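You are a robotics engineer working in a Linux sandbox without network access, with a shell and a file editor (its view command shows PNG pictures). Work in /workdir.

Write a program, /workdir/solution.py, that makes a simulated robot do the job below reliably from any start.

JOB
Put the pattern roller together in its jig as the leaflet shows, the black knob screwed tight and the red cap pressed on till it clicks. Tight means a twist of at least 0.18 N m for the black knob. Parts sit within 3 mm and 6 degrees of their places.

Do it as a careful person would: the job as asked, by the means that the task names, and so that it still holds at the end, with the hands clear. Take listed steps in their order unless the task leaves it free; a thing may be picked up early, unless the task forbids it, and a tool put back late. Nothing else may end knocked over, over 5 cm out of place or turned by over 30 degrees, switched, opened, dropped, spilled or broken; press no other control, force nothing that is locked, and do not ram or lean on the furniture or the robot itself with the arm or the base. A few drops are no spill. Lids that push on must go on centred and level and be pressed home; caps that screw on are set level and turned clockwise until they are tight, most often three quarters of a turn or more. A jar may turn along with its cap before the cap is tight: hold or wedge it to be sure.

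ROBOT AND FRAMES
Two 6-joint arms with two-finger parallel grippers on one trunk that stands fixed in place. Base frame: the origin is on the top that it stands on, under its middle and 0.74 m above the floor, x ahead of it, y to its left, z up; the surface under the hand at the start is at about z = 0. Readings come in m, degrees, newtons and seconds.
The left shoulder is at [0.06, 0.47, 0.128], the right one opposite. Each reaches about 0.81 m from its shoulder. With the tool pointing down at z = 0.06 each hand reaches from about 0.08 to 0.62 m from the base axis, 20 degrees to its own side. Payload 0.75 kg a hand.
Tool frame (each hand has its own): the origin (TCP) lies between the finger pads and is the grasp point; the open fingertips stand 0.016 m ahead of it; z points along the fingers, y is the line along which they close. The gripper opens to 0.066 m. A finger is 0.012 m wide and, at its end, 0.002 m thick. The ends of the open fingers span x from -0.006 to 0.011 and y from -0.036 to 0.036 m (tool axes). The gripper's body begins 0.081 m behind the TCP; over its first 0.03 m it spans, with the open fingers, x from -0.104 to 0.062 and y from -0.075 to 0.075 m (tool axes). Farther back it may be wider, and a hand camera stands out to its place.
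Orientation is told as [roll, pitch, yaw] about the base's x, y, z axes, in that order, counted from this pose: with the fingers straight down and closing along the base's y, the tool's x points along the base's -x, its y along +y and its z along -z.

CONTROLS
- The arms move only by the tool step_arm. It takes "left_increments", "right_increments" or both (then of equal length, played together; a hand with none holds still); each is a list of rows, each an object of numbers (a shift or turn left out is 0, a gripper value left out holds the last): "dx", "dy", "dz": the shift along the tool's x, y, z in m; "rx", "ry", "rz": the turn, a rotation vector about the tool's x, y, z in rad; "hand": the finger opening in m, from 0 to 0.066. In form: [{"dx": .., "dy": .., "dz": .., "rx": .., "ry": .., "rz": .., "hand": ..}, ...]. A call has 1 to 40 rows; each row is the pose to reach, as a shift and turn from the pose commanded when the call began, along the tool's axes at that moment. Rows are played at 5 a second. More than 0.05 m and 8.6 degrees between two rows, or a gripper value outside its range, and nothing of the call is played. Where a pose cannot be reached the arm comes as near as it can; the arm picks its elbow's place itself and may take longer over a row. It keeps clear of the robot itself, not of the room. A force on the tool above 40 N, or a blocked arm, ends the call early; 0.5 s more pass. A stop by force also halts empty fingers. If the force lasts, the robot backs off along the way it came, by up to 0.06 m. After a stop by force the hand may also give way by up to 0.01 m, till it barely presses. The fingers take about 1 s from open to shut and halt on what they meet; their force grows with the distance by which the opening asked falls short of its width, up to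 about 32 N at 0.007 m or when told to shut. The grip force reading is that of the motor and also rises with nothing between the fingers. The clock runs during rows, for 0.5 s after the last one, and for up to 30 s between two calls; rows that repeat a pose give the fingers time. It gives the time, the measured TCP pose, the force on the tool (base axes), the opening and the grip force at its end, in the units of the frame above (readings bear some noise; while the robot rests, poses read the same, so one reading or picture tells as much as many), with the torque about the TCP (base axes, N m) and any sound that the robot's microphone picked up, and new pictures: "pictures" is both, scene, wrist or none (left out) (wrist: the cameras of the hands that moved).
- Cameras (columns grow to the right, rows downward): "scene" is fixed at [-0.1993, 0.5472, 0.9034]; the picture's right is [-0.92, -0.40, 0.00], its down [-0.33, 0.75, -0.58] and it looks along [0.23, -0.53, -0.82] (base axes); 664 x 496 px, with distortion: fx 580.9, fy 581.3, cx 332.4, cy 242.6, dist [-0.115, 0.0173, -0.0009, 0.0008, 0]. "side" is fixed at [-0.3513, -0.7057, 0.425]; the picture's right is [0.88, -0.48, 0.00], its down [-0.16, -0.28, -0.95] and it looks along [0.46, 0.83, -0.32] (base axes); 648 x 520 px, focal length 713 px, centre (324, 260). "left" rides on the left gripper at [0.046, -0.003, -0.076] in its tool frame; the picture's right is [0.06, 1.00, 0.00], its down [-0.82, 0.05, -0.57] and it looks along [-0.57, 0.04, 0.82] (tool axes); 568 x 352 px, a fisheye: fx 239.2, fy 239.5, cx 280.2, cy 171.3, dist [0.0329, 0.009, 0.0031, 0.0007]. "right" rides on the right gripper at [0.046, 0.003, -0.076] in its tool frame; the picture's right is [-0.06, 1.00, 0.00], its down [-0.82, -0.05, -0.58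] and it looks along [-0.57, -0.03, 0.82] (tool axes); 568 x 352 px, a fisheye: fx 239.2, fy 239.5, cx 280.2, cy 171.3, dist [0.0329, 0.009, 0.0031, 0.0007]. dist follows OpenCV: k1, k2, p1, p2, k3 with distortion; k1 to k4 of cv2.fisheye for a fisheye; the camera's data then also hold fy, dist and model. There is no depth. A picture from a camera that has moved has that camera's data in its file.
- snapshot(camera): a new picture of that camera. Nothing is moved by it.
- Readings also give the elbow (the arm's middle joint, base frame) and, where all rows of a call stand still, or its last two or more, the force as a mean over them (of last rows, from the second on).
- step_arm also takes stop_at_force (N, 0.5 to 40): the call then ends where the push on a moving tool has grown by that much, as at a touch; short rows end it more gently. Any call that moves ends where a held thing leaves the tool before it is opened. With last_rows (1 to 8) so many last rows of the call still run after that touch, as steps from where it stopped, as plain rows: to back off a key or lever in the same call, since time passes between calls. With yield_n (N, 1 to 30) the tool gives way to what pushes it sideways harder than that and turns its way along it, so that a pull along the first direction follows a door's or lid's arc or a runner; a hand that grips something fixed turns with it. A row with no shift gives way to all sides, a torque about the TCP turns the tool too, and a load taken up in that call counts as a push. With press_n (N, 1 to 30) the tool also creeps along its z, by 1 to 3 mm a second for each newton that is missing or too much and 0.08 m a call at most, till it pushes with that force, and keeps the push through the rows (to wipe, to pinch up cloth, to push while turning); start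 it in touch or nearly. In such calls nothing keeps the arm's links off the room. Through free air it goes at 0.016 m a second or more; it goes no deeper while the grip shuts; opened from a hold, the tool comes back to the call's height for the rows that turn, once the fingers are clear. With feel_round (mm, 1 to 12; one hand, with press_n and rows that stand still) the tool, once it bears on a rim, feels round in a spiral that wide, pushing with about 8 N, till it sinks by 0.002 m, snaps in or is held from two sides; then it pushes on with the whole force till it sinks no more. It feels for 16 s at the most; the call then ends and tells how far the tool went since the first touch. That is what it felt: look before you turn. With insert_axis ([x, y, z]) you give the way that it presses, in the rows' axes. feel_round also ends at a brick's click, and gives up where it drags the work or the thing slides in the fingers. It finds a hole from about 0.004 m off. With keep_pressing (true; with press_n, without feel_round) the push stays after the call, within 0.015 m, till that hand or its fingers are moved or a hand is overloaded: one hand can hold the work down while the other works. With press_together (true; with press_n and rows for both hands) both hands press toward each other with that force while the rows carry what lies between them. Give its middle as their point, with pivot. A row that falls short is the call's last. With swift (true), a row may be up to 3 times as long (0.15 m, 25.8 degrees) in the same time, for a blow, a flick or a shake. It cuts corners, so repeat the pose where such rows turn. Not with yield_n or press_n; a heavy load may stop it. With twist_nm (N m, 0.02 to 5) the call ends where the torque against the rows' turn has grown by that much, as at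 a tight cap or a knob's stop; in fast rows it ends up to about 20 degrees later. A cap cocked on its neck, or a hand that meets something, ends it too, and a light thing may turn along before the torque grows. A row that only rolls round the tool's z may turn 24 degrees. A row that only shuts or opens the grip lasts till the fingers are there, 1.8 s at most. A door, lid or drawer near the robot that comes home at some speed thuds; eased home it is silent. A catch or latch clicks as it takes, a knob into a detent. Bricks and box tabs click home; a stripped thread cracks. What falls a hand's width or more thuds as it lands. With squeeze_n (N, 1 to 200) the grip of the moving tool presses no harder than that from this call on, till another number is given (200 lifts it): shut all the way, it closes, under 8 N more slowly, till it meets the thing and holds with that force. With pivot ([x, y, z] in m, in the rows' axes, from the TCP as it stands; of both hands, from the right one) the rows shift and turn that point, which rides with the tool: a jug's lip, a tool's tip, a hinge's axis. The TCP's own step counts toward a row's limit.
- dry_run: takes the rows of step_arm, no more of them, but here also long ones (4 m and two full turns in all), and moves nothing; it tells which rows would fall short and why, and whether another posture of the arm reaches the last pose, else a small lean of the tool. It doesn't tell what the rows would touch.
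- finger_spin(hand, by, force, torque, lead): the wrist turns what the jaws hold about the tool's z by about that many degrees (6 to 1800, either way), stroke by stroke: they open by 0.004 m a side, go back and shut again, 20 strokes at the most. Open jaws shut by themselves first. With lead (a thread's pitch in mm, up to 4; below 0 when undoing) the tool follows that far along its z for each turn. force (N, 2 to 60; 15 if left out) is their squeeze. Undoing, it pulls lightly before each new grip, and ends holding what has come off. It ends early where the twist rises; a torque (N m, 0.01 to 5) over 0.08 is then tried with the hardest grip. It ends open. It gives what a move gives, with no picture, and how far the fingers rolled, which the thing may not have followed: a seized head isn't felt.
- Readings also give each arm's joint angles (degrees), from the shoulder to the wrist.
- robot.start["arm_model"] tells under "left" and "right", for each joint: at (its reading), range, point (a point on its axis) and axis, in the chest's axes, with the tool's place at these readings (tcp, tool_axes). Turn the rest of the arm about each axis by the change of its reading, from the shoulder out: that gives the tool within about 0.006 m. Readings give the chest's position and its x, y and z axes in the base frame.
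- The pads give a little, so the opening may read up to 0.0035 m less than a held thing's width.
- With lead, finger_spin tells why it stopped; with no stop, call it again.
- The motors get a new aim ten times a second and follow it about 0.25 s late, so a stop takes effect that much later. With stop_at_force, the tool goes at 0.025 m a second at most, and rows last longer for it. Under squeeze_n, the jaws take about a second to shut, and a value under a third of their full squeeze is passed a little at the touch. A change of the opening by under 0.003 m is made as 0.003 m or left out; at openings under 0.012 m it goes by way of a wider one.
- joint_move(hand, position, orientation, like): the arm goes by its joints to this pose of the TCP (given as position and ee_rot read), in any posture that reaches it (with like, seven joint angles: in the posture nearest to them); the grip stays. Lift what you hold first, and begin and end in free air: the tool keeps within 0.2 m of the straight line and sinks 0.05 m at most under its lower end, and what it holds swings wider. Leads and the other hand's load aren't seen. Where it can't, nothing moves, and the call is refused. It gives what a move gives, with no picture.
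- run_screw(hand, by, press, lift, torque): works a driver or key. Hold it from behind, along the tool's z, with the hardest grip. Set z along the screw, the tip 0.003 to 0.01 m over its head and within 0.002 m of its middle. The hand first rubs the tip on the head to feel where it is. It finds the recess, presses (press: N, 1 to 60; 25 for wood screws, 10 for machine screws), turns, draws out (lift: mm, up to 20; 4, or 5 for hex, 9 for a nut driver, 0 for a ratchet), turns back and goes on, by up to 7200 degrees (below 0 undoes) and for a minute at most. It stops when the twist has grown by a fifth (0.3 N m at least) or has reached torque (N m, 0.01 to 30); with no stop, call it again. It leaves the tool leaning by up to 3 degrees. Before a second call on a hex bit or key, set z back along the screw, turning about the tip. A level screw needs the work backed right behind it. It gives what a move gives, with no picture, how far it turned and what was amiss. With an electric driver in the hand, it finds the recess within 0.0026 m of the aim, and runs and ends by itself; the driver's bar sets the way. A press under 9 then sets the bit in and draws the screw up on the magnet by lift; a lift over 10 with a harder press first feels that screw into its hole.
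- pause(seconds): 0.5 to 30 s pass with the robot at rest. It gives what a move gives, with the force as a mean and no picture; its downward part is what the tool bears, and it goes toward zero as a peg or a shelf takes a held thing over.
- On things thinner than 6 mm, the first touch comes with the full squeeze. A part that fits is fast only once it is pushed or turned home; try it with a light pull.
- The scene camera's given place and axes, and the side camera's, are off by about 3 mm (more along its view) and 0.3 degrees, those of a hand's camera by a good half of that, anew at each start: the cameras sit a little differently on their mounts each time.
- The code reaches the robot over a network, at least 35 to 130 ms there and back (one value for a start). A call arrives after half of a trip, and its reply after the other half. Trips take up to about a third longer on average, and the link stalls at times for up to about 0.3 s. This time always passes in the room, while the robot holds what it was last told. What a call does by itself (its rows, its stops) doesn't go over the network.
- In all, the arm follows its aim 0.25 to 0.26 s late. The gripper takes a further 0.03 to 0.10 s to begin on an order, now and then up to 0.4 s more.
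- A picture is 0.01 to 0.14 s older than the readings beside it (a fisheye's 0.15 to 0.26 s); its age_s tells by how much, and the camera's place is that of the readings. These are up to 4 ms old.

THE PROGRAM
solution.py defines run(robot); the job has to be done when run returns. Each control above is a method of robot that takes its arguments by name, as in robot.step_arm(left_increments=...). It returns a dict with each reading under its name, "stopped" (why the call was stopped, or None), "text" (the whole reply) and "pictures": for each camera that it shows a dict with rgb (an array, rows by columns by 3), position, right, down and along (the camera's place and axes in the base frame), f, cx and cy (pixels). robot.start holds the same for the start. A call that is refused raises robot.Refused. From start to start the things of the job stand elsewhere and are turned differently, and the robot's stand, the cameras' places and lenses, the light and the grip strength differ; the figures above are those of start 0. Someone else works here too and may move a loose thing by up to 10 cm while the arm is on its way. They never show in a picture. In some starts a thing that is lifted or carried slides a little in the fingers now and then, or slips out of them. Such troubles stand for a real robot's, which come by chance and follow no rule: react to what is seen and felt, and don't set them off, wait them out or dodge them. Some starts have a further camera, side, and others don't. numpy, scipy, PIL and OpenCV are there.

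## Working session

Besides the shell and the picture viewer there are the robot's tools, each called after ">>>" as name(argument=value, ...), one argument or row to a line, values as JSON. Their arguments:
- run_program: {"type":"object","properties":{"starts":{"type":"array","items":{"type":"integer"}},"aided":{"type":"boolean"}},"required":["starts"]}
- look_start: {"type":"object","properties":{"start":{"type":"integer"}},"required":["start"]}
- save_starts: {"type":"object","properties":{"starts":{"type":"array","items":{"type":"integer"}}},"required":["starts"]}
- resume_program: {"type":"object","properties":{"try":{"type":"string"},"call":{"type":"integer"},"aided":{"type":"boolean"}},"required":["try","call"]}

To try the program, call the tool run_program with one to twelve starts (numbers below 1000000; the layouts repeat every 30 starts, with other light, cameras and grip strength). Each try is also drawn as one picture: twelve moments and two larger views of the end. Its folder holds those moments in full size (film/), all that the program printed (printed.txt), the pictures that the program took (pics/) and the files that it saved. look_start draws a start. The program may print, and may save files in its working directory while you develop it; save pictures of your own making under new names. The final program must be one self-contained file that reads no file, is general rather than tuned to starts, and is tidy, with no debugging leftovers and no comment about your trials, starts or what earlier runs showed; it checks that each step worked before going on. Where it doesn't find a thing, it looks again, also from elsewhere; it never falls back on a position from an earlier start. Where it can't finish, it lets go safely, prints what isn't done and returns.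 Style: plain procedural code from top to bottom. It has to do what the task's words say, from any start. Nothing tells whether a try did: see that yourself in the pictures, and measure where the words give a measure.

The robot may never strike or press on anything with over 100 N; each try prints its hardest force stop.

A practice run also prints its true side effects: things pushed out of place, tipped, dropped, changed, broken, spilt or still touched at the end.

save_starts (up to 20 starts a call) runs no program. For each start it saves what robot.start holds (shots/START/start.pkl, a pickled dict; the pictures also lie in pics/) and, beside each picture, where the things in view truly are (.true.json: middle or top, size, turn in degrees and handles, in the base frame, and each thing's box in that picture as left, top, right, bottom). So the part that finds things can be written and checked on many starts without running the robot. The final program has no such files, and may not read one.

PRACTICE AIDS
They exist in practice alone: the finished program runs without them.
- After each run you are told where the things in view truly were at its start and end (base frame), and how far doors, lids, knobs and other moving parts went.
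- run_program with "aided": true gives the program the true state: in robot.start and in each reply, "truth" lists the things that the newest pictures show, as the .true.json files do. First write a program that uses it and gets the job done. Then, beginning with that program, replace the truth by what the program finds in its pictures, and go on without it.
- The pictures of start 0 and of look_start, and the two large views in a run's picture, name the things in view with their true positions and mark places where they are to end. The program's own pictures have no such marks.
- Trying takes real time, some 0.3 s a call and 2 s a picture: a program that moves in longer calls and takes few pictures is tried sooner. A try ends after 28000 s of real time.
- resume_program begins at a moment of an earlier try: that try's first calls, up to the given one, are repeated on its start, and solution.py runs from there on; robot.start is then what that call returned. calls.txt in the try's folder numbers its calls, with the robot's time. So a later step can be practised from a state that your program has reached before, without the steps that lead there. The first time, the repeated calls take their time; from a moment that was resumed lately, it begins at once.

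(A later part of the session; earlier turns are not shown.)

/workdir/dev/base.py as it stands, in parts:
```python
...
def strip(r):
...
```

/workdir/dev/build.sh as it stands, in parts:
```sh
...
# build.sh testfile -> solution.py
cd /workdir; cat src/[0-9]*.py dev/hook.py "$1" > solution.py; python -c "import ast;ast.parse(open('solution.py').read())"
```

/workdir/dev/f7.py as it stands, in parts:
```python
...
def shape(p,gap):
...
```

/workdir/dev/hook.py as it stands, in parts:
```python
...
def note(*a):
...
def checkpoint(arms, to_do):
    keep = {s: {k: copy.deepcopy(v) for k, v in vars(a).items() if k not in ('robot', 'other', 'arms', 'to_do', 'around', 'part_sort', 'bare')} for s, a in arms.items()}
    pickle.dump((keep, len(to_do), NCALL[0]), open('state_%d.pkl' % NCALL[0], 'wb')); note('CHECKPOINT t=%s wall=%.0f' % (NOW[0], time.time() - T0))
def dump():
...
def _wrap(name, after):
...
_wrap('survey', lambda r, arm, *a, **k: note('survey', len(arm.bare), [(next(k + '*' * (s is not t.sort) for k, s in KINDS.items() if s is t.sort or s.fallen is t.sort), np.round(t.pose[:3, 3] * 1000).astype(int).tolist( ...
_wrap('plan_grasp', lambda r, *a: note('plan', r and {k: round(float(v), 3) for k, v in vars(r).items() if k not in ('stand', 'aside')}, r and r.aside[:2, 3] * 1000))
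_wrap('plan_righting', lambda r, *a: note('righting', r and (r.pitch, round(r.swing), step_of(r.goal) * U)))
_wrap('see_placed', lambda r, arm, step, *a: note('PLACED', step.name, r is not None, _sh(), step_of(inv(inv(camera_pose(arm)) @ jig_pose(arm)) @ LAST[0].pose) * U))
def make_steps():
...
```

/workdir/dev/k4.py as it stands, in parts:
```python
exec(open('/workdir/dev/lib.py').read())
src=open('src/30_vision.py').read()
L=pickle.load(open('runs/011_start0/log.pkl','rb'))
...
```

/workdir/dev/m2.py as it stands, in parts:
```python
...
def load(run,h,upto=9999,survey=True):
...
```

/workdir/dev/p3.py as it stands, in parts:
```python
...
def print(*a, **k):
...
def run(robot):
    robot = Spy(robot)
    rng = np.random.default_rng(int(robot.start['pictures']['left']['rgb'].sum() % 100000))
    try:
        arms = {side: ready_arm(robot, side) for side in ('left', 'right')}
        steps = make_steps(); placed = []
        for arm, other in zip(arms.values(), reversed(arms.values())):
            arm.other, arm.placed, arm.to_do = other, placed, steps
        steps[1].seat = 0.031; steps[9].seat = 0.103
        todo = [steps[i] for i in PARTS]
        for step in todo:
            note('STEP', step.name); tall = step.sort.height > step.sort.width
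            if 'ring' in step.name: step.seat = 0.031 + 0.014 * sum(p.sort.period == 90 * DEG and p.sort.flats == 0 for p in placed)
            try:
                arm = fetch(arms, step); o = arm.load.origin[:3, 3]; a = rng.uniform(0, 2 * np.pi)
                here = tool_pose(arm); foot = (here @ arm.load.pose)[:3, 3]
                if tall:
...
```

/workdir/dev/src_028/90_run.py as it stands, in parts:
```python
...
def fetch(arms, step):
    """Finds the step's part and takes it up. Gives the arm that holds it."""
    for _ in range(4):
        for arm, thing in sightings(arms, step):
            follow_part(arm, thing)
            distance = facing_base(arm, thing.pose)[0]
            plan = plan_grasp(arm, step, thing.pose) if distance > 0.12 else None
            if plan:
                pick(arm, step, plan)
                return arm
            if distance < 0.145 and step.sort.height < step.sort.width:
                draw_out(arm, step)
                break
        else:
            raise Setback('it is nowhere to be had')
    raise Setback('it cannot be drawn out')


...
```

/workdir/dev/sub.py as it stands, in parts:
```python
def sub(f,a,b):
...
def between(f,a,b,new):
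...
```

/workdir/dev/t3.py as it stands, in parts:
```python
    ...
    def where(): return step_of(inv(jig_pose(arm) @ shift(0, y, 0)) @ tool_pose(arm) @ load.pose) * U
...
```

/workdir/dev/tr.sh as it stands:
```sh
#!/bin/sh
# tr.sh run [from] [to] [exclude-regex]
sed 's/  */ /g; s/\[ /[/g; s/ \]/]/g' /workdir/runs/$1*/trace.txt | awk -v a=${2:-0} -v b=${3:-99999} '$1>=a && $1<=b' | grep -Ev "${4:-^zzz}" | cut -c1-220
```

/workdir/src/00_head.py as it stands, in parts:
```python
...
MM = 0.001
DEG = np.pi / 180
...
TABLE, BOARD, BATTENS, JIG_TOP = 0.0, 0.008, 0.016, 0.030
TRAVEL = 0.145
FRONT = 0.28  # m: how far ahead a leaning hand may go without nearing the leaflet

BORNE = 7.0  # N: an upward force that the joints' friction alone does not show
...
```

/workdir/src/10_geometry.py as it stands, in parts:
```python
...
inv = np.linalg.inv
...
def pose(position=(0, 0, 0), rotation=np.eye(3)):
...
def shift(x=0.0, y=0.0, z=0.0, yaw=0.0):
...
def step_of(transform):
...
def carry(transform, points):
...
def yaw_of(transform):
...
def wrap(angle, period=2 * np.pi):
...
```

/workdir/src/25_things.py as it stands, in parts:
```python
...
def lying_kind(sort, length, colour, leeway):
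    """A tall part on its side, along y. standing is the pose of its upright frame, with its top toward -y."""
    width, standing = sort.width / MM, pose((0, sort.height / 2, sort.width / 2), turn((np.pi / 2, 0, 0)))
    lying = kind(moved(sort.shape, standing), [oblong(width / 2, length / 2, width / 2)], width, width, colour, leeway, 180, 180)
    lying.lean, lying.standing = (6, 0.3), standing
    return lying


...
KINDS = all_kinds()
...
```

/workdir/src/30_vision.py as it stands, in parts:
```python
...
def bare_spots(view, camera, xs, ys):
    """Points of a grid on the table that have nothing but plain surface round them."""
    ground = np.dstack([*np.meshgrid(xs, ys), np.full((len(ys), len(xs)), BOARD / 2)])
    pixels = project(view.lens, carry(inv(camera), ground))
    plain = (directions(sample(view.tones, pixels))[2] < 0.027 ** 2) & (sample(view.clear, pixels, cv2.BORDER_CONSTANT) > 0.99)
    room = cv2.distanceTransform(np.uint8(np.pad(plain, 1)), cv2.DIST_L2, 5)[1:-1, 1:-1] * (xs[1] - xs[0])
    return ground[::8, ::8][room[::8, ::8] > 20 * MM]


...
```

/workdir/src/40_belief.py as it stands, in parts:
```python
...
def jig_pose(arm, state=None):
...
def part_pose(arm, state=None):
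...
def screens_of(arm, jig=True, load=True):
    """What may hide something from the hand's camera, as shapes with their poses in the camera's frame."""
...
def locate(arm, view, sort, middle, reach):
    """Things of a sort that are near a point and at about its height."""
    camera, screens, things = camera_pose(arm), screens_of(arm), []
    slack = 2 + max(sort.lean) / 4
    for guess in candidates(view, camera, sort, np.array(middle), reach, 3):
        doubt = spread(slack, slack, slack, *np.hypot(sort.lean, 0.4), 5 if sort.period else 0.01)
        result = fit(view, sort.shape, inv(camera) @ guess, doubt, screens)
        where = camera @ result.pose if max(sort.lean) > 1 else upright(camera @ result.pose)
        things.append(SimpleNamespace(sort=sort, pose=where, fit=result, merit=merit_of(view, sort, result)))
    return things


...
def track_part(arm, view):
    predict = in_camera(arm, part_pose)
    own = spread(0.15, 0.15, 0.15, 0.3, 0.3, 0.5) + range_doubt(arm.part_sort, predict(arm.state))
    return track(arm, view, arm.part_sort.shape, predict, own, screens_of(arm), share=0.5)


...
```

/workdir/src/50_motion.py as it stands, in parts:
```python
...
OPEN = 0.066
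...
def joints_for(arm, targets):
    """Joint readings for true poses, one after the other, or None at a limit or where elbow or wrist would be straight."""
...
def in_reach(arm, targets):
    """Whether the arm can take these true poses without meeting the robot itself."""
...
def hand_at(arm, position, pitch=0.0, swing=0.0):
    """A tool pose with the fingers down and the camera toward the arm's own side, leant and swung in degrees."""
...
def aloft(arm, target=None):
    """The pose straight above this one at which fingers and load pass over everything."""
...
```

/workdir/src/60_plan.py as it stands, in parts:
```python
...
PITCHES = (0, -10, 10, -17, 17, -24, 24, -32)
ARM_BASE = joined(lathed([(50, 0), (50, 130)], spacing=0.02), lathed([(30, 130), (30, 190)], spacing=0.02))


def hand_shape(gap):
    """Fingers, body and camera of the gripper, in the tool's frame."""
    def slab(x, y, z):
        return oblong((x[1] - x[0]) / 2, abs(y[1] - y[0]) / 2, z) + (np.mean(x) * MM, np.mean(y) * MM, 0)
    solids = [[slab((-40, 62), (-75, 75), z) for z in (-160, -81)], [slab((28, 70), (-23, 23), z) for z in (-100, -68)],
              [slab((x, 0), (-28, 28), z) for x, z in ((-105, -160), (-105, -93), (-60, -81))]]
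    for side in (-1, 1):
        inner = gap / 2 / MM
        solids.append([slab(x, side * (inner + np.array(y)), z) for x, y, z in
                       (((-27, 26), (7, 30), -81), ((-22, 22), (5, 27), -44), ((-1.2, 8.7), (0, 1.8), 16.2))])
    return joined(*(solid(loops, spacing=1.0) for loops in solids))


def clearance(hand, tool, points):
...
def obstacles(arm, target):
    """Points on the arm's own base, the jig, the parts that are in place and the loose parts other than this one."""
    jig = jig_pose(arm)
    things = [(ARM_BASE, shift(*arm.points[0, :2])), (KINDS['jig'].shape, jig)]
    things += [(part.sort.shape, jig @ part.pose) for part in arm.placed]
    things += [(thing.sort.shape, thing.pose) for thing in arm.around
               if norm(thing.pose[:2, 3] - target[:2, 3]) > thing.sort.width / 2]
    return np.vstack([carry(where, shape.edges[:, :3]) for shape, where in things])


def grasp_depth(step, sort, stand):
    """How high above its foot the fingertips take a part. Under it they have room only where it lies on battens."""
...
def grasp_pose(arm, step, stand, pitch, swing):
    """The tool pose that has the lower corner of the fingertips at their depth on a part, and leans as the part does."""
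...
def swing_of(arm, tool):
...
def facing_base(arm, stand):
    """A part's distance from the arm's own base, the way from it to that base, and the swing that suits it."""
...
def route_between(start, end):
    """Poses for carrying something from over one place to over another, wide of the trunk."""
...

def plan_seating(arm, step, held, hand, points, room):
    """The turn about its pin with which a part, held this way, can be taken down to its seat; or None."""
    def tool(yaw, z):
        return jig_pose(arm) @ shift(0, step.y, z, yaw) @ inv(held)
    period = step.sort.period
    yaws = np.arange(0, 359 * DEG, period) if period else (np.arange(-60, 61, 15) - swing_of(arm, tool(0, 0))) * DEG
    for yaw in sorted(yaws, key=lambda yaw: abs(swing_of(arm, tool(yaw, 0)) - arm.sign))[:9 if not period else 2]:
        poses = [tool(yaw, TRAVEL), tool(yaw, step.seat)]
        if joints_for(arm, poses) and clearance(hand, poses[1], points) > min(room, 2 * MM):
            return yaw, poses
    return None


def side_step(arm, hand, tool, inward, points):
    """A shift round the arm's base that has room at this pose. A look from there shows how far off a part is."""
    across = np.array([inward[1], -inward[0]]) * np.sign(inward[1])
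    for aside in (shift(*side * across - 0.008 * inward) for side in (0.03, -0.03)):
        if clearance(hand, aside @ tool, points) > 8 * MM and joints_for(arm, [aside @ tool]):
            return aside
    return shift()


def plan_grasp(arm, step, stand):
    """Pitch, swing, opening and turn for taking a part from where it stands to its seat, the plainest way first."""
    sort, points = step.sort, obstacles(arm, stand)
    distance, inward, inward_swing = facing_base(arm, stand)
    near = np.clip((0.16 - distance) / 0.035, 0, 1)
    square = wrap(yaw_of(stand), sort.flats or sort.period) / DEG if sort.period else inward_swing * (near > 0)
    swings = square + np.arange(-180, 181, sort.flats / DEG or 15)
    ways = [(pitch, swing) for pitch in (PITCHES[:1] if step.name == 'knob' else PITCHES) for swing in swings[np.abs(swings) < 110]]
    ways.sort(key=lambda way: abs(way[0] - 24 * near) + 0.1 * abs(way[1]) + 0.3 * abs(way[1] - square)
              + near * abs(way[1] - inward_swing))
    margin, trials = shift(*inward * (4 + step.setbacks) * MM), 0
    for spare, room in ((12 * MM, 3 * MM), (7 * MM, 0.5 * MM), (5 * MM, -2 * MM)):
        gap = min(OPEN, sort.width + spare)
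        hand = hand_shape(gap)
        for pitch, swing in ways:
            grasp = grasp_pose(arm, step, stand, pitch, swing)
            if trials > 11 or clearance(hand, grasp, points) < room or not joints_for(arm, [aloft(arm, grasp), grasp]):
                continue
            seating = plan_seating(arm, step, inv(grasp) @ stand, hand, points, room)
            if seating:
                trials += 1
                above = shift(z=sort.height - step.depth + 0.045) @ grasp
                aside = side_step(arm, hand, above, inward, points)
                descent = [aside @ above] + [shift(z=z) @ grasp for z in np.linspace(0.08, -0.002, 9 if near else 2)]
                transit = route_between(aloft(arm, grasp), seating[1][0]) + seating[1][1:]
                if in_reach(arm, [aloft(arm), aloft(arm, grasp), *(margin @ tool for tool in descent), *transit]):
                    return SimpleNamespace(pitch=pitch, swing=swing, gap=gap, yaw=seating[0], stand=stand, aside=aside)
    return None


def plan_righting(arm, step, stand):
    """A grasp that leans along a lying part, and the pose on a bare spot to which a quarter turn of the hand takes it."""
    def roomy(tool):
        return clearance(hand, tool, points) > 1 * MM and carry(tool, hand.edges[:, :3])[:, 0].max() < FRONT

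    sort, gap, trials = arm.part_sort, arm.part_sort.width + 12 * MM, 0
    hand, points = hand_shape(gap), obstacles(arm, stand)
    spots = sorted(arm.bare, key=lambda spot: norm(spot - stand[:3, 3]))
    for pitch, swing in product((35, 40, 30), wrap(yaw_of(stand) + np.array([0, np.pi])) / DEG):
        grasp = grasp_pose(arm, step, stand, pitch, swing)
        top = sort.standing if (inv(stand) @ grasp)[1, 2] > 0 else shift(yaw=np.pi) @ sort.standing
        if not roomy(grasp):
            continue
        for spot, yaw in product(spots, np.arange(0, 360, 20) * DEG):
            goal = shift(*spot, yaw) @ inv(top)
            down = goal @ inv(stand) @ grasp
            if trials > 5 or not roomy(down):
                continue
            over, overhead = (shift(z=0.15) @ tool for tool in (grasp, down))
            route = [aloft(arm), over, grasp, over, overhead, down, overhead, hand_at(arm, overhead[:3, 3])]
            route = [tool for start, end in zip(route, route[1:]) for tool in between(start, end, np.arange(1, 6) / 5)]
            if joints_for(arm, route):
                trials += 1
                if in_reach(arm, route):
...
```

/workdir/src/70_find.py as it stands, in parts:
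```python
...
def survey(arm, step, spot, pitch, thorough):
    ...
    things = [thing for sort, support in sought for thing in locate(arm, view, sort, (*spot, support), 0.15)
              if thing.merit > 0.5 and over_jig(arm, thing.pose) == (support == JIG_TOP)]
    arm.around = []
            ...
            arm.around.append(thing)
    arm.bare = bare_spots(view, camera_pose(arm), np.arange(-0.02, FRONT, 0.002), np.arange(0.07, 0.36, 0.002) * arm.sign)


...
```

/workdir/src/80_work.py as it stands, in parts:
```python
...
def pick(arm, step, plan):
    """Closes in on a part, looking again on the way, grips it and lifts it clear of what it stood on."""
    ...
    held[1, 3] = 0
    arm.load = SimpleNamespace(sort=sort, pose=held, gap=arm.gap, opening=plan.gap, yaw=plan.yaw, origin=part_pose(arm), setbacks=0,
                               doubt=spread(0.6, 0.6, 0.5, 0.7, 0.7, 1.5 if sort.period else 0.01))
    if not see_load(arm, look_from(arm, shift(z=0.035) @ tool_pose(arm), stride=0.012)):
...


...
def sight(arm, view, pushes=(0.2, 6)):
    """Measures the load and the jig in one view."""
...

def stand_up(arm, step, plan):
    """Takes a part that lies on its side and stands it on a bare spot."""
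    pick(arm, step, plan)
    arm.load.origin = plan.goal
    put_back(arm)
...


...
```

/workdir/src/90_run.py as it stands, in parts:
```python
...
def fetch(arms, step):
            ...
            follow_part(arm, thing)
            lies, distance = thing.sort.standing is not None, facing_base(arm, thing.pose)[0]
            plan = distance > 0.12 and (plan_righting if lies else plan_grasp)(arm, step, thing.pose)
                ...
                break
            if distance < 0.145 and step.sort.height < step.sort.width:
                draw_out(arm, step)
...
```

View /workdir/dev/a.png

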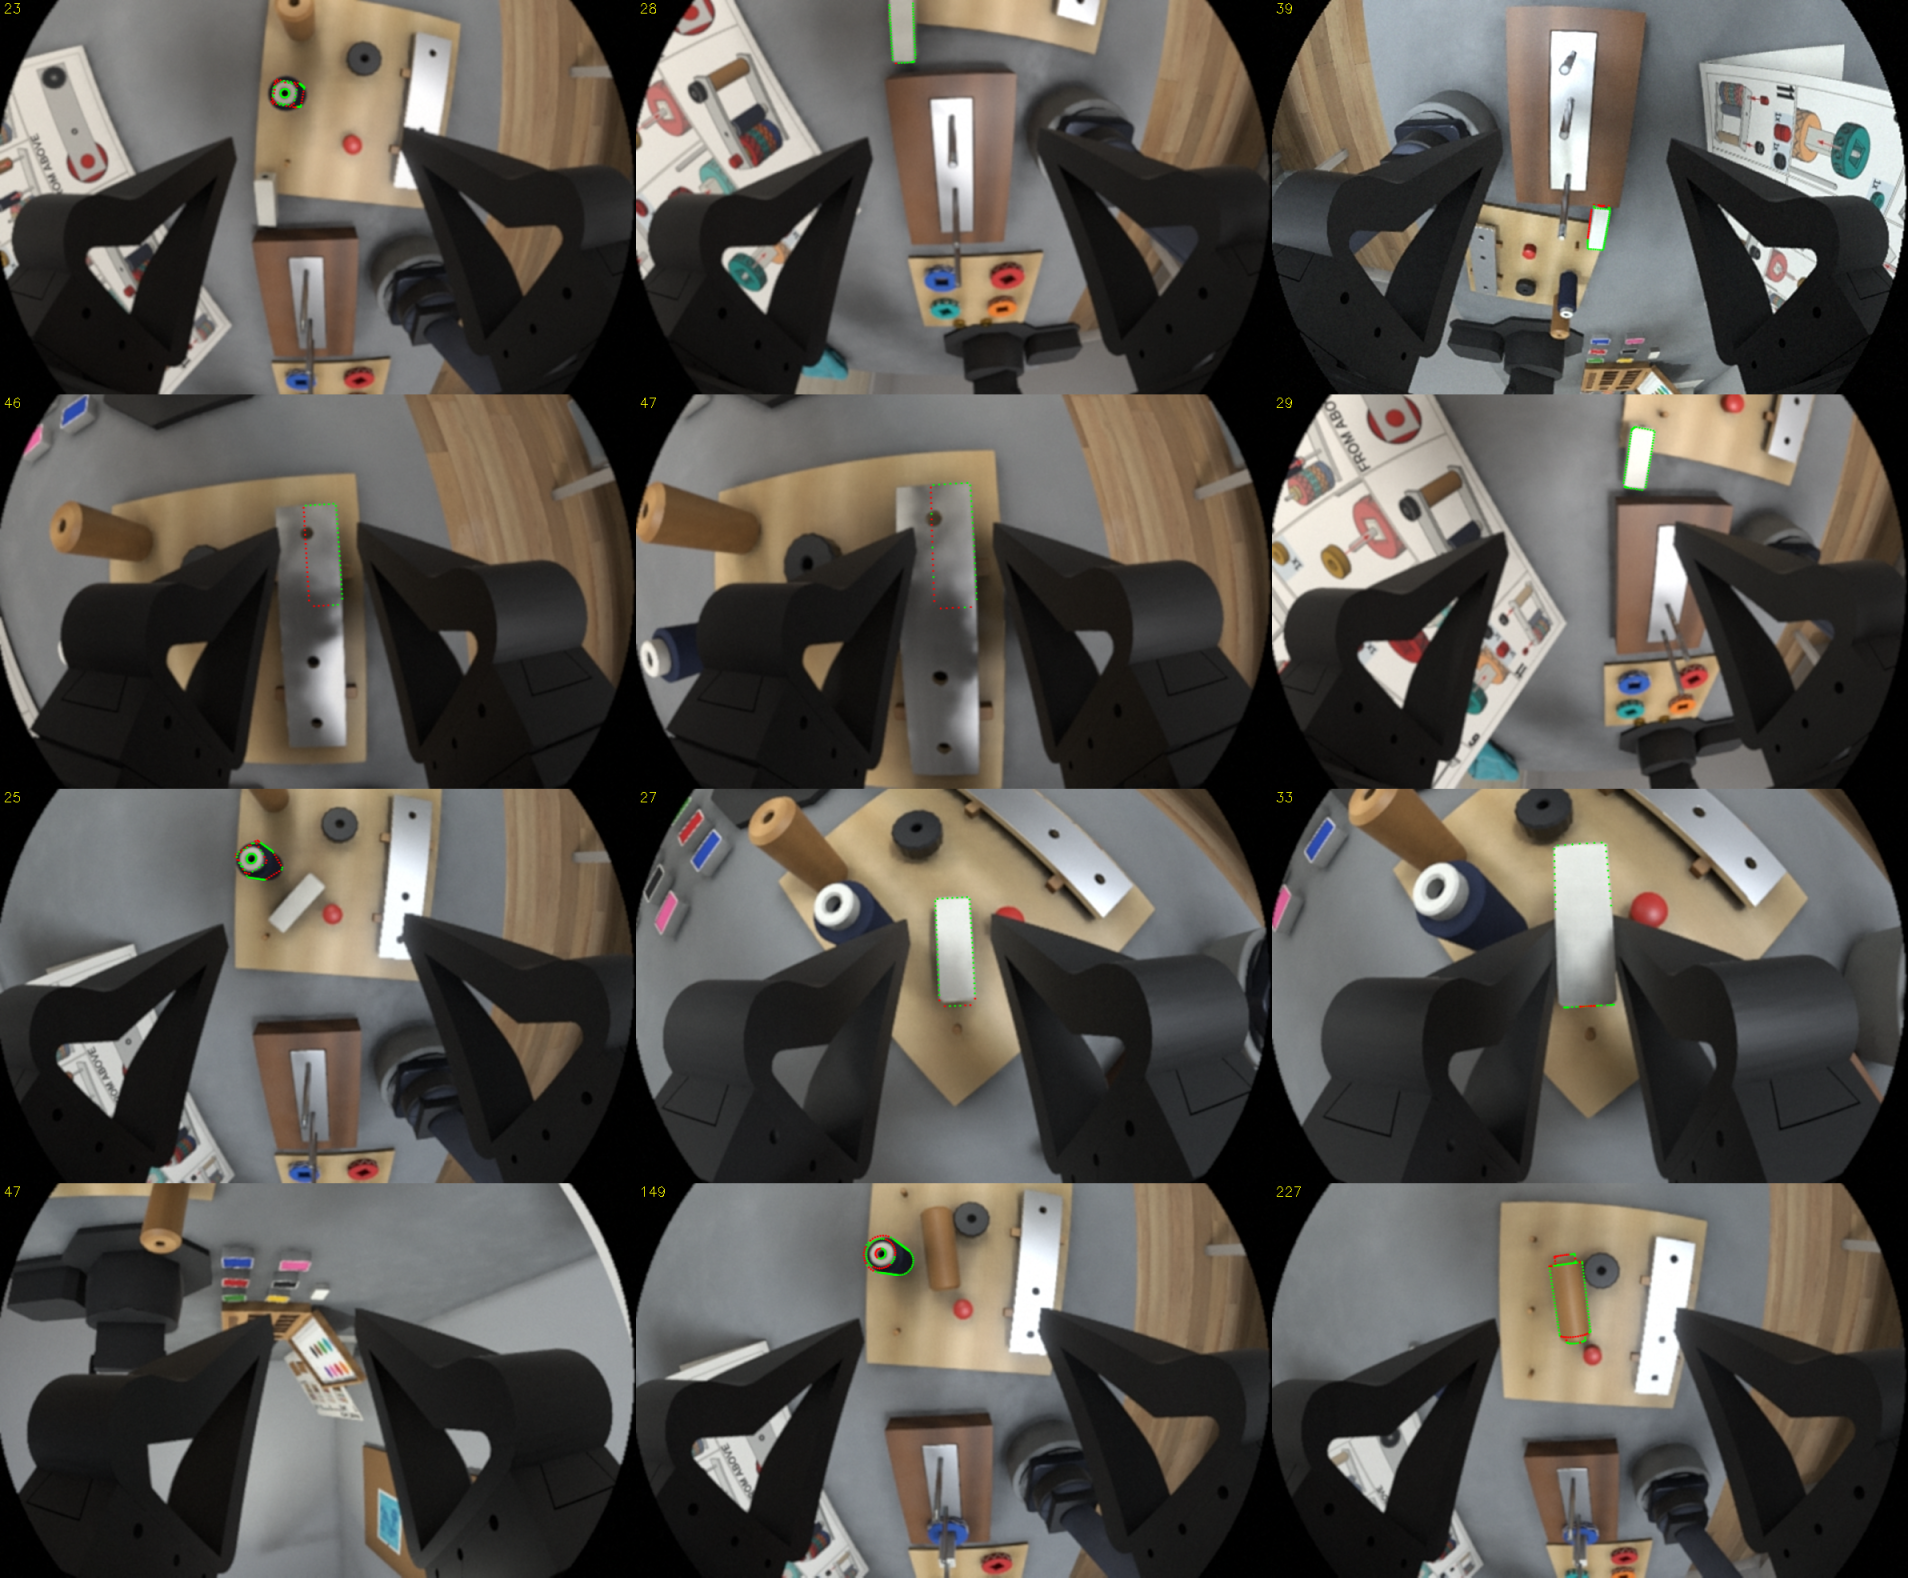

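```bash
cd /workdir && python - <<'E'
exec(open('dev/sub.py').read())
sub('src/00_head.py','FRONT = 0.28  # m: how far ahead a leaning hand may go without nearing the leaflet\n','FRONT = 0.29  # m: where the working room ends ahead, and the leaflet on its stand begins\n')
sub('src/25_things.py',"lying.lean, lying.standing = (6, 0.3), standing","lying.lean, lying.standing = (9, 0.3), standing")
sub('src/30_vision.py','''that have nothing but plain surface round them."""''','''that have nothing but plain surface round them, the roomiest first."""''')
sub('src/30_vision.py','''    return ground[::8, ::8][room[::8, ::8] > 20 * MM]
''','''    spots, room = ground[::8, ::8].reshape(-1, 3), room[::8, ::8].ravel()
    return spots[np.argsort(-room)][:np.sum(room > 20 * MM)]
''')
sub('src/40_belief.py','''        things.append(SimpleNamespace(sort=sort, pose=where''','''        sight = camera[:3, 3] - where[:3, 3]
        where[:3, 3] += sight * max(0.0, TABLE - where[2, 3]) / sight[2]
        things.append(SimpleNamespace(sort=sort, pose=where''')
sub('src/40_belief.py',"screens_of(arm), share=0.5)","screens_of(arm), share=0.7 if max(arm.part_sort.lean) > 1 else 0.5)")
s=open('src/60_plan.py').read()
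s=s[:s.index('def plan_righting')]; open('src/60_plan.py','w').write(s)
sub('src/60_plan.py','''(30, 190)], spacing=0.02))
''','''(30, 190)], spacing=0.02))
AHEAD = np.array([(FRONT + z / 2, y, z) for z in np.arange(0, 0.27, 0.015) for y in np.arange(-0.3, 0.37, 0.015)])
''')
sub('src/60_plan.py','"""Fingers, body and camera of the gripper','"""Fingers, body, camera and wrist of the gripper')
sub('src/60_plan.py',"(-60, -81))]]","(-60, -81))],\n              [slab((-30, 30), (-35, 35), z) for z in (-240, -160)]]")
sub('src/60_plan.py','''"""Points on the arm's own base, the jig, the parts that are in place and the loose parts other than this one."""''','''"""Points on the room's end, the arm's own base, the jig, the parts in place and the loose parts other than this one."""''')
sub('src/60_plan.py',"np.vstack([carry(where, shape.edges[:, :3]) for shape, where in things])","np.vstack([AHEAD] + [carry(where, shape.edges[:, :3]) for shape, where in things])")
between('src/60_plan.py','def plan_seating','def side_step','''def plan_seating(arm, step, grasp, stand, roomy):
    """The turn about its pin with which a part, gripped this way, can be taken down to its seat; or None."""
    def tool(yaw, z):
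        return jig_pose(arm) @ shift(0, step.y, z, yaw) @ inv(stand) @ grasp
    period = step.sort.period
    yaws = np.arange(0, 359 * DEG, period) if period else (np.arange(-60, 61, 15) - swing_of(arm, tool(0, 0))) * DEG
    for yaw in sorted(yaws, key=lambda yaw: abs(swing_of(arm, tool(yaw, 0)) - arm.sign))[:9 if not period else 2]:
        poses = [tool(yaw, TRAVEL), tool(yaw, step.seat)]
        if joints_for(arm, poses) and roomy(poses[1]):
            return SimpleNamespace(yaw=yaw, route=route_between(aloft(arm, grasp), poses[0]) + poses[1:])
    return None


def plan_righting(arm, step, grasp, stand, roomy):
    """A pose on a bare spot for a lying part that is gripped this way, or None.

    If the fingers lean well along it, a quarter turn stands it up. Else it is laid down where they can lean."""
    slant = (inv(stand) @ grasp)[1, 2]
    if abs(slant) > np.sin(28 * DEG):
        standing = shift(yaw=np.pi * (slant < 0)) @ arm.part_sort.standing
        goals = [shift(*spot, yaw) @ inv(standing) for spot in arm.bare for yaw in np.arange(0, 360, 20) * DEG]
    else:
        goals = [shift(*spot, wrap(step.setbacks * 25 * DEG, np.pi / 2) + yaw) for spot in arm.bare[:5] for yaw in (0, np.pi)]
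    for goal in goals:
        down = goal @ inv(stand) @ grasp
        if roomy(down):
            over = aloft(arm, down)
            stops = [aloft(arm, grasp), over, down, over, hand_at(arm, over[:3, 3])]
            route = [tool for start, end in zip(stops, stops[1:]) for tool in between(start, end, np.arange(1, 7) / 6)]
            if joints_for(arm, route):
                return SimpleNamespace(yaw=0.0, route=route, goal=goal)
    return None


''')
between('src/60_plan.py','def plan_grasp',None,'''def grasp_ways(arm, step, stand, near):
    """Pairs of pitch and swing at which a part may be gripped, the plainest first."""
    sort, inward_swing = arm.part_sort, facing_base(arm, stand)[2]
    square = wrap(yaw_of(stand), sort.flats or sort.period) / DEG if sort.period else inward_swing * (near > 0)
    swings = square + np.arange(-180, 181, sort.flats / DEG or 15)
    pitches, best = PITCHES[:1] if step.name == 'knob' else PITCHES, 24 * near
    if sort.standing is not None:
        pitches, best = (35, 40, 30, 0, 17, -17), 35
    return sorted(product(pitches, swings[np.abs(swings) < 110]), key=lambda way: abs(way[0] - best) + 0.1 * abs(way[1])
                  + 0.3 * abs(way[1] - square) + near * abs(way[1] - inward_swing))


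def plan_grasp(arm, step, stand):
    """Pitch, swing and opening for taking a part from where it is, and the way on from there; or None."""
    sort, points = arm.part_sort, obstacles(arm, stand)
    plan_onward = plan_seating if sort.standing is None else plan_righting
    distance, inward, _ = facing_base(arm, stand)
    near = np.clip((0.16 - distance) / 0.035, 0, 1)
    margin, trials = shift(*inward * (4 + step.setbacks) * MM), 0
    for spare, room in ((12 * MM, 3 * MM), (7 * MM, 0.5 * MM), (5 * MM, -2 * MM)):
        gap = min(OPEN, sort.width + spare)
        hand = hand_shape(gap)
        for pitch, swing in grasp_ways(arm, step, stand, near):
            grasp = grasp_pose(arm, step, stand, pitch, swing)
            if trials > 11 or clearance(hand, grasp, points) < room or not joints_for(arm, [aloft(arm, grasp), grasp]):
                continue
            onward = plan_onward(arm, step, grasp, stand, lambda tool: clearance(hand, tool, points) > min(room, 2 * MM))
            if onward:
                trials += 1
                above = shift(z=sort.height - grasp_depth(step, sort, stand) + 0.045) @ grasp
                aside = side_step(arm, hand, above, inward, points)
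                descent = [aside @ above] + [shift(z=z) @ grasp for z in np.linspace(0.08, -0.002, 9 if near else 2)]
                if in_reach(arm, [aloft(arm), aloft(arm, grasp), *(margin @ tool for tool in descent), *onward.route]):
                    return SimpleNamespace(pitch=pitch, swing=swing, gap=gap, stand=stand, aside=aside, onward=onward)
    return None


''')
sub('src/70_find.py',"np.arange(-0.02, FRONT, 0.002)","np.arange(-0.02, FRONT - 0.01, 0.002)")
sub('src/70_find.py',"if thing.merit > 0.5 and over_jig","if thing.merit > 0.5 and thing.pose[0, 3] < FRONT and over_jig")
sub('src/80_work.py',"""opening=plan.gap, yaw=plan.yaw, origin=part_pose(arm), setbacks=0,
                               doubt""","""opening=plan.gap, yaw=plan.onward.yaw, origin=part_pose(arm),
                               setbacks=0, doubt""")
sub('src/80_work.py',"arm.load.origin = plan.goal","arm.load.origin = plan.onward.goal")
sub('src/80_work.py','''def stand_up(arm, step, plan):
    """Takes a part that lies on its side and stands it on a bare spot."""''','''def set_right(arm, step, plan):
    """Takes a part that lies on its side and sets it on a bare spot, upright if that can be done at once."""''')
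between('src/90_run.py',"            lies, distance","            if distance < 0.145",'''            distance = facing_base(arm, thing.pose)[0]
            plan = plan_grasp(arm, step, thing.pose) if distance > 0.12 else None
            if plan and thing.sort.standing is None:
                pick(arm, step, plan)
                return arm
            if plan:
                set_right(arm, step, plan)
                break
''')
sub('dev/hook.py',"_wrap('plan_righting', lambda r, *a: note('righting', r and (r.pitch, round(r.swing), step_of(r.goal) * U)))\n","")
sub('dev/hook.py',"if k not in ('stand', 'aside')}, r and r.aside[:2, 3] * 1000)","if k not in ('stand', 'aside', 'onward')}, r and r.aside[:2, 3] * 1000, r and hasattr(r.onward, 'goal') and step_of(r.onward.goal) * U)")
sub('dev/p3.py',"steps[1].seat = 0.031;","placed.append(SimpleNamespace(sort=KINDS['collar'], pose=shift(0, 0.057, 0.022))); steps[1].seat = 0.031;")
E
cat > dev/sv.sh <<'E'
#!/bin/sh
# sv.sh run from to key : trace without moves; surveys cut down to the things that match key
sh /workdir/dev/tr.sh $1 $2 $3 " jig | mv |dry|CHECK" >/dev/null
python - "$@" <<'P'
import sys,glob,re
run,a,b,key=sys.argv[1:5]
for l in open(glob.glob('/workdir/runs/'+run+'*/trace.txt')[0]):
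    w=l.split()
    if not w[0].isdigit() or not int(a)<=int(w[0])<=int(b) or w[1] in('mv','jig','dry','CHECKPOINT','load','roll'): continue
    if w[1]=='survey':
        f=[m for m in re.findall(r"\('[^)]*\)",l) if re.search(key,m)]
        if not f: continue
        l=' '.join(w[:3]+f)
    print(re.sub(r' +',' ',l.strip()).replace("'",'')[:150])
P
E
sh dev/build.sh dev/p3.py
```

```text
(no output)
```

>>> run_program(
  starts=[1,2,3,4],
  aided=true,
)

```text
start 1: the program ran to its end; ended at 1427 s after 597 calls; force stops 0; side effects: none; picture: runs/030_start1/film.png
truly, at the start (base frame, m): blue wave ring middle [0.15, 0.212, 0.015], turned -90.0 degrees; orange diamond ring middle [0.055, 0.297, 0.015], turned -78.0 degrees; teal bubble ring middle [0.15, 0.297, 0.015], turned -66.0 degrees; red zigzag ring middle [0.055, 0.212, 0.015], turned -54.0 degrees; brass collar middle [0.078, 0.358, 0.012], turned 90.0 degrees; brass collar middle [0.128, 0.358, 0.012], turned 90.0 degrees; square core middle [0.156, -0.161, 0.036], turned -97.0 degrees; ink roller middle [0.148, -0.225, 0.044], turned -97.0 degrees; wooden grip middle [0.14, -0.29, 0.044], turned -97.0 degrees; side plate middle [0.025, -0.209, 0.019], turned -97.0 degrees; black knob middle [0.083, -0.257, 0.017], turned 83.0 degrees; red axle cap middle [0.094, -0.178, 0.016], turned 83.0 degrees; pattern roller leaflet middle [0.395, 0.051, 0.133], turned -85.0 degrees; roller frame middle [0.125, 0.03, 0.072], turned -90.0 degrees; roller jig middle [0.125, 0.03, 0.015], turned -90.0 degrees; roller parts board middle [0.087, -0.217, 0.011], turned -97.0 degrees
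truly, at the end (base frame, m): blue wave ring middle [0.125, 0.087, 0.038], turned -90.0 degrees; orange diamond ring middle [0.055, 0.297, 0.015], turned -78.0 degrees; teal bubble ring middle [0.15, 0.297, 0.015], turned -66.0 degrees; red zigzag ring middle [0.055, 0.212, 0.015], turned -54.0 degrees; brass collar middle [0.078, 0.358, 0.012], turned 90.0 degrees; brass collar middle [0.128, 0.358, 0.012], turned 90.0 degrees; square core middle [0.125, 0.087, 0.059], turned -90.0 degrees; ink roller middle [0.125, 0.047, 0.067], turned -69.0 degrees; wooden grip middle [0.125, -0.028, 0.067], turned -17.0 degrees; side plate middle [0.125, 0.031, 0.106], turned -90.0 degrees; black knob middle [0.142, -0.246, 0.017], turned 77.0 degrees; red axle cap middle [0.086, -0.179, 0.016], turned 80.0 degrees; roller frame middle [0.125, 0.03, 0.072], turned -90.0 degrees; roller jig middle [0.125, 0.03, 0.015], turned -90.0 degrees; ring board middle [0.1, 0.275, 0.004], turned -90.0 degrees; pattern roller leaflet middle [0.395, 0.051, 0.133], turned -85.0 degrees
20 DROPPED core [([0.138, -0.117, 0.016], 83.0, 105)]
66 SETBACK core the arm fell short
72 SETBACK core the arm fell short
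114 OK core
131 DROPPED blue ring [([0.15, 0.248, 0.022], -110.0, 17), ([0.197, -0.432, 0.008], -88.0, 0)]
157 OK blue ring
172 DROPPED grip [([0.114, -0.314, 0.021], 18.0, 90)]
177 SETBACK grip it is not where it was seen
275 SETBACK grip it cannot be brought within reach
373 SETBACK grip it cannot be brought within reach
466 OK grip
480 DROPPED ink roller [([0.109, -0.174, 0.02], 172.0, 90)]
558 OK ink roller
569 FAIL to drop side plate the fingers did not close on it
597 OK side plate

start 2: the program ran to its end; ended at 1492 s after 629 calls; force stops 0; side effects: none; picture: runs/030_start2/film.png
truly, at the start (base frame, m): blue wave ring middle [0.15, 0.212, 0.015], turned -90.0 degrees; orange diamond ring middle [0.055, 0.297, 0.015], turned -78.0 degrees; teal bubble ring middle [0.15, 0.297, 0.015], turned -66.0 degrees; red zigzag ring middle [0.055, 0.212, 0.015], turned -54.0 degrees; brass collar middle [0.078, 0.358, 0.012], turned 90.0 degrees; brass collar middle [0.128, 0.358, 0.012], turned 90.0 degrees; square core middle [0.138, -0.143, 0.036], turned -99.0 degrees; ink roller middle [0.128, -0.207, 0.044], turned -99.0 degrees; wooden grip middle [0.118, -0.271, 0.044], turned -99.0 degrees; side plate middle [0.006, -0.188, 0.019], turned -99.0 degrees; black knob middle [0.063, -0.237, 0.017], turned 81.0 degrees; red axle cap middle [0.075, -0.158, 0.016], turned 81.0 degrees; pattern roller leaflet middle [0.403, -0.076, 0.133], turned -70.0 degrees; roller frame middle [0.125, 0.03, 0.072], turned -90.0 degrees; roller jig middle [0.125, 0.03, 0.015], turned -90.0 degrees; ring board middle [0.1, 0.275, 0.004], turned -90.0 degrees
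truly, at the end (base frame, m): blue wave ring middle [0.125, 0.086, 0.038], turned -90.0 degrees; orange diamond ring middle [0.055, 0.297, 0.015], turned -78.0 degrees; teal bubble ring middle [0.15, 0.297, 0.015], turned -66.0 degrees; red zigzag ring middle [0.055, 0.212, 0.015], turned -54.0 degrees; brass collar middle [0.078, 0.358, 0.012], turned 90.0 degrees; brass collar middle [0.128, 0.358, 0.012], turned 90.0 degrees; square core middle [0.125, 0.087, 0.059], turned 90.0 degrees; ink roller middle [0.125, 0.047, 0.067], turned 113.0 degrees; wooden grip middle [0.055, -0.335, 0.013], turned 74.0 degrees; side plate middle [0.125, 0.03, 0.104], turned -90.0 degrees; black knob middle [0.062, -0.236, 0.017], turned 81.0 degrees; red axle cap middle [0.075, -0.159, 0.016], turned 81.0 degrees; roller frame middle [0.125, 0.03, 0.072], turned -90.0 degrees; roller jig middle [0.125, 0.03, 0.015], turned -90.0 degrees; ring board middle [0.1, 0.275, 0.004], turned -90.0 degrees; roller parts board middle [0.066, -0.198, 0.011], turned -99.0 degrees
19 DROPPED core [([0.12, -0.122, 0.017], -28.0, 90)]
77 SETBACK core it is not where it was seen
86 SETBACK core it is not where it was seen
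127 OK core
144 DROPPED blue ring [([0.113, 0.191, 0.015], -86.0, 0), ([0.197, -0.432, 0.008], -88.0, 0)]
170 OK blue ring
187 DROPPED grip [([0.055, -0.335, 0.013], 74.0, 90)]
289 SETBACK grip it is not where it was seen
393 SETBACK grip it is not where it was seen
497 SETBACK grip it is nowhere to be had
514 DROPPED ink roller [([0.116, -0.177, 0.02], -15.0, 90)]
594 OK ink roller
606 DROPPED side plate [([0.02, -0.187, 0.019], -106.0, 0)]
629 OK side plate

start 3: the program ran to its end; ended at 838 s after 392 calls; force stops 0; side effects: none; picture: runs/030_start3/film.png
truly, at the start (base frame, m): blue wave ring middle [0.16, 0.209, 0.015], turned -92.0 degrees; orange diamond ring middle [0.068, 0.297, 0.015], turned -80.0 degrees; teal bubble ring middle [0.163, 0.294, 0.015], turned -68.0 degrees; red zigzag ring middle [0.065, 0.212, 0.015], turned -56.0 degrees; brass collar middle [0.093, 0.357, 0.012], turned 88.0 degrees; brass collar middle [0.143, 0.355, 0.012], turned 88.0 degrees; square core middle [0.14, -0.149, 0.036], turned -85.0 degrees; ink roller middle [0.146, -0.214, 0.044], turned -85.0 degrees; wooden grip middle [0.152, -0.278, 0.044], turned -85.0 degrees; side plate middle [0.022, -0.225, 0.019], turned -85.0 degrees; black knob middle [0.09, -0.259, 0.017], turned 95.0 degrees; red axle cap middle [0.082, -0.179, 0.016], turned 95.0 degrees; pattern roller leaflet middle [0.403, -0.07, 0.133], turned -71.0 degrees; roller frame middle [0.125, 0.03, 0.072], turned -90.0 degrees; roller jig middle [0.125, 0.03, 0.015], turned -90.0 degrees; ring board middle [0.112, 0.274, 0.004], turned -92.0 degrees
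truly, at the end (base frame, m): blue wave ring middle [0.126, 0.087, 0.038], turned -90.0 degrees; orange diamond ring middle [0.068, 0.297, 0.015], turned -80.0 degrees; teal bubble ring middle [0.163, 0.294, 0.015], turned -68.0 degrees; red zigzag ring middle [0.065, 0.212, 0.015], turned -56.0 degrees; brass collar middle [0.093, 0.357, 0.012], turned 88.0 degrees; brass collar middle [0.143, 0.355, 0.012], turned 88.0 degrees; square core middle [0.125, 0.087, 0.059], turned -90.0 degrees; ink roller middle [0.242, -0.277, 0.036], turned -71.0 degrees; wooden grip middle [0.125, -0.028, 0.067], turned -53.0 degrees; side plate middle [0.022, -0.225, 0.019], turned -85.0 degrees; black knob middle [0.089, -0.259, 0.017], turned 95.0 degrees; red axle cap middle [0.069, -0.182, 0.016], turned 85.0 degrees; large pink pan middle [0.27, -0.432, 0.008], turned -84.0 degrees; large blue pan middle [0.197, -0.432, 0.008], turned -88.0 degrees; roller parts board middle [0.084, -0.22, 0.011], turned -85.0 degrees; ring board middle [0.112, 0.274, 0.004], turned -92.0 degrees
19 DROPPED core [([0.148, -0.131, 0.036], -88.0, 0)]
62 OK core
80 DROPPED blue ring [([0.137, 0.246, 0.015], -85.0, 0), ([0.197, -0.432, 0.008], -88.0, 0)]
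109 OK blue ring
123 DROPPED grip [([0.174, -0.348, 0.013], 149.0, 90)]
181 OK grip
193 DROPPED ink roller [([0.11, -0.198, 0.02], -142.0, 90)]
226 SETBACK ink roller it is not where it was seen
255 SETBACK ink roller it is not where it was seen
350 SETBACK ink roller it cannot be brought within reach
378 SETBACK ink roller the arm fell short
380 FAIL to drop side plate the arm fell short
383 SETBACK side plate the arm fell short
386 SETBACK side plate the arm fell short
389 SETBACK side plate the arm fell short
392 SETBACK side plate the arm fell short

start 4: the program ran to its end; ended at 843 s after 310 calls; force stops 0; side effects: none; picture: runs/030_start4/film.png
truly, at the start (base frame, m): blue wave ring middle [0.15, 0.212, 0.015], turned -90.0 degrees; orange diamond ring middle [0.055, 0.297, 0.015], turned -78.0 degrees; teal bubble ring middle [0.15, 0.297, 0.015], turned -66.0 degrees; red zigzag ring middle [0.055, 0.212, 0.015], turned -54.0 degrees; brass collar middle [0.078, 0.358, 0.012], turned 90.0 degrees; brass collar middle [0.128, 0.358, 0.012], turned 90.0 degrees; square core middle [0.133, -0.174, 0.036], turned -105.0 degrees; ink roller middle [0.116, -0.237, 0.044], turned -105.0 degrees; wooden grip middle [0.098, -0.3, 0.044], turned -105.0 degrees; side plate middle [-0.004, -0.204, 0.019], turned -105.0 degrees; black knob middle [0.047, -0.26, 0.017], turned 75.0 degrees; red axle cap middle [0.068, -0.182, 0.016], turned 75.0 degrees; pattern roller leaflet middle [0.41, -0.016, 0.133], turned -94.0 degrees; roller frame middle [0.125, 0.03, 0.072], turned -90.0 degrees; roller jig middle [0.125, 0.03, 0.015], turned -90.0 degrees; ring board middle [0.1, 0.275, 0.004], turned -90.0 degrees
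truly, at the end (base frame, m): blue wave ring middle [0.125, 0.086, 0.038], turned -90.0 degrees; orange diamond ring middle [0.055, 0.297, 0.015], turned -78.0 degrees; teal bubble ring middle [0.15, 0.297, 0.015], turned -66.0 degrees; red zigzag ring middle [0.055, 0.212, 0.015], turned -54.0 degrees; brass collar middle [0.078, 0.358, 0.012], turned 90.0 degrees; brass collar middle [0.128, 0.358, 0.012], turned 90.0 degrees; square core middle [0.125, 0.086, 0.059], turned 0.0 degrees; ink roller middle [0.125, 0.047, 0.067], turned -48.0 degrees; wooden grip middle [0.116, -0.294, 0.048], turned -121.0 degrees; side plate middle [0.125, 0.03, 0.104], turned -90.0 degrees; black knob middle [0.051, -0.261, 0.017], turned 73.0 degrees; red axle cap middle [0.048, -0.191, 0.016], turned 63.0 degrees; roller frame middle [0.125, 0.03, 0.072], turned -90.0 degrees; roller jig middle [0.125, 0.03, 0.015], turned -90.0 degrees; ring board middle [0.1, 0.275, 0.004], turned -90.0 degrees; pattern roller leaflet middle [0.41, -0.016, 0.133], turned -94.0 degrees
21 DROPPED core [([0.152, -0.218, 0.017], 164.0, 90)]
110 OK core
127 DROPPED blue ring [([0.173, 0.181, 0.015], -106.0, 0), ([0.197, -0.432, 0.008], -88.0, 0)]
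153 OK blue ring
167 DROPPED grip [([0.111, -0.294, 0.049], -119.0, 26)]
174 SETBACK grip it is not where it was seen
181 SETBACK grip it is not where it was seen
191 SETBACK grip it is not where it was seen
200 SETBACK grip it is not where it was seen
215 DROPPED ink roller [([0.101, -0.204, 0.02], 55.0, 90)]
271 OK ink roller
283 DROPPED side plate [([0.029, -0.217, 0.023], -107.0, 6)]
310 OK side plate
```

```bash
cd /workdir && sh dev/sv.sh 030_start3 193 392 "ink" | head -70; sh dev/tr.sh 030_start3 375 383 "survey" | cut -c1-260
```

```text
193 PRINT DROPPED ink roller [([0.11, -0.198, 0.02], -142.0, 90)]
195 survey 21 (ink roller*, [106, -199, 1], 0.9)
196 plan {pitch: 17.0, swing: 38.139, gap: 0.038} [30.9 2.8] [ 236. -246. 4. 0. 0. 25.]
197 part True 0.76/98 [ 105.8 -198.7 4.3 -1.5 -0.4 38.1]
198 part True 0.87/104 [ 105.8 -198.5 4.3 -1.7 -0.5 38.1]
220 survey 2 (ink roller*, [236, -244, 0], 0.92)
225 plan {pitch: 0.0, swing: 23.885, gap: 0.038} [ 28.6 -12.2] [ 92. -150. 4. 0. 0. 25.]
226 part False 0.67/113 [ 236.3 -244.3 -0.5 -2.1 -0.5 23.9]
226 PRINT SETBACK ink roller it is not where it was seen
229 survey 2 (ink roller*, [237, -245, 0], 0.91)
233 plan {pitch: 17.0, swing: 23.216, gap: 0.038} [ 28.5 -12.2] [ 92. -150. 4. 0. 0. -40.]
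234 part True 0.71/81 [ 237.1 -244.7 -1.5 -2.1 -0.5 24.7]
235 part True 0.74/90 [ 237.4 -244.6 -1.3 -2.3 -0.5 24.7]
252 survey 22 (ink roller*, [92, -149, 5], 0.96)
253 plan {pitch: 0.0, swing: -41.395, gap: 0.038} [30.6 5. ] [ 236. -278. 4. 0. 0. 140.]
254 part True 0.82/80 [ 91.3 -149. 6.8 2.1 6.1 138.5]
255 part False 0.66/83 [ 91.3 -149. 6.8 2.1 6.1 138.5]
255 PRINT SETBACK ink roller it is not where it was seen
258 survey 23 (ink roller*, [91, -150, 7], 0.96)
259 plan {pitch: 17.0, swing: -40.722, gap: 0.038} [30.6 5.1] [ 236. -246. 4. 0. 0. 165.]
260 part True 0.86/86 [ 90.7 -150.2 10. 3.8 10.8 138.9]
261 part True 0.81/95 [ 90.8 -150.6 10.2 3.8 10.6 139.2]
282 survey 2 (ink roller*, [235, -247, 0], 0.93)
283 plan {pitch: 0.0, swing: -16.666, gap: 0.038} [ 28.5 -12.2] [ 92. -150. 4. 0. 0. 165.]
284 part True 0.90/90 [ 235.2 -246.9 0.5 0.8 4.6 165.3]
285 part True 0.82/104 [ 236.2 -245.9 0.3 0.6 3.3 165.5]
305 survey 20 (ink roller*, [89, -148, 4], 0.95)
306 plan {pitch: 0.0, swing: -14.355, gap: 0.038} [30.6 5.3] [ 236. -278. 4. 0. 0. 165.]
307 part True 0.85/99 [ 89.9 -148.5 7.3 -0.4 -5. 165.9]
308 part True 0.86/109 [ 90. -148.3 7.4 -0.3 -4.5 166.1]
329 survey 4 (ink roller*, [237, -279, 0], 0.96)
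330 plan {pitch: 17.0, swing: -17.054, gap: 0.038} [-16.6 26.2] [ 236. -198. 4. 0. 0. 165.]
331 part True 0.85/88 [ 236. -279.5 -0.2 0.6 3.7 163.9]
332 part True 0.76/92 [ 235.8 -279.5 0.3 0.6 3.6 164.2]
350 PRINT SETBACK ink roller it cannot be brought within reach
352 survey 9 (ink roller*, [231, -195, 4], 0.99)
353 plan {pitch: 35.0, swing: -13.422, gap: 0.038} [-21.2 22.7] [ 236. -291. 39.5 -90. -0. -0. ]
354 part True 0.82/116 [ 233.2 -195.9 0.8 -0.3 -1.9 165.8]
355 part True 0.82/99 [ 232.8 -196.5 0.4 -0.3 -1.9 165.4]
378 TEXT step_arm None [right hand out of reach, approached as far as the arm can: row 8 (row 8: joint 6 at its end (1 is at the shoulder); short by 0
378 PRINT SETBACK ink roller the arm fell short
378 STEP side plate
380 TEXT step_arm None [right hand out of reach, approached as far as the arm can: row 2 (row 2: joint 6 at its end (1 is at the shoulder); short by 0
380 PRINT FAIL to drop side plate the arm fell short
383 TEXT step_arm None [right hand out of reach, approached as far as the arm can: row 2 (row 2: joint 6 at its end (1 is at the shoulder); short by 0
383 PRINT SETBACK side plate the arm fell short
386 TEXT step_arm None [right hand out of reach, approached as far as the arm can: row 2 (row 2: joint 6 at its end (1 is at the shoulder); short by 0
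386 PRINT SETBACK side plate the arm fell short
389 TEXT step_arm None [right hand out of reach, approached as far as the arm can: row 2 (row 2: joint 6 at its end (1 is at the shoulder); short by 0
389 PRINT SETBACK side plate the arm fell short
392 TEXT step_arm None [right hand out of reach, approached as far as the arm can: row 2 (row 2: joint 6 at its end (1 is at the shoulder); short by 0
392 PRINT SETBACK side plate the arm fell short
392 WALL 1142 {joint_move: (7, 6), step_arm: (265, 566), step_armP: (96, 383), dry_run: (24, 77)}
375 mv r c [236.1 -268.5 46.8] miss [0.3 -0.6 3.] 0.3 F [-2.1, -3.1, 9.0] 
377 mv r F [236.6 -268.2 169.3] miss [-1.2 -0.3 -1.5] 0.4 F [0.2, -0.4, -3.3] 
378 TEXT step_arm None ['right hand out of reach, approached as far as the arm can: row 8 (row 8: joint 6 at its end (1 is at the shoulder); short by 0.001 m and 3.0 degrees)']
378 PRINT SETBACK ink roller the arm fell short
378 STEP side plate
380 TEXT step_arm None ['right hand out of reach, approached as far as the arm can: row 2 (row 2: joint 6 at its end (1 is at the shoulder); short by 0.003 m and 3.0 degrees)']
380 PRINT FAIL to drop side plate the arm fell short
383 TEXT step_arm None ['right hand out of reach, approached as far as the arm can: row 2 (row 2: joint 6 at its end (1 is at the shoulder); short by 0.003 m and 3.0 degrees)']
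383 PRINT SETBACK side plate the arm fell short
```

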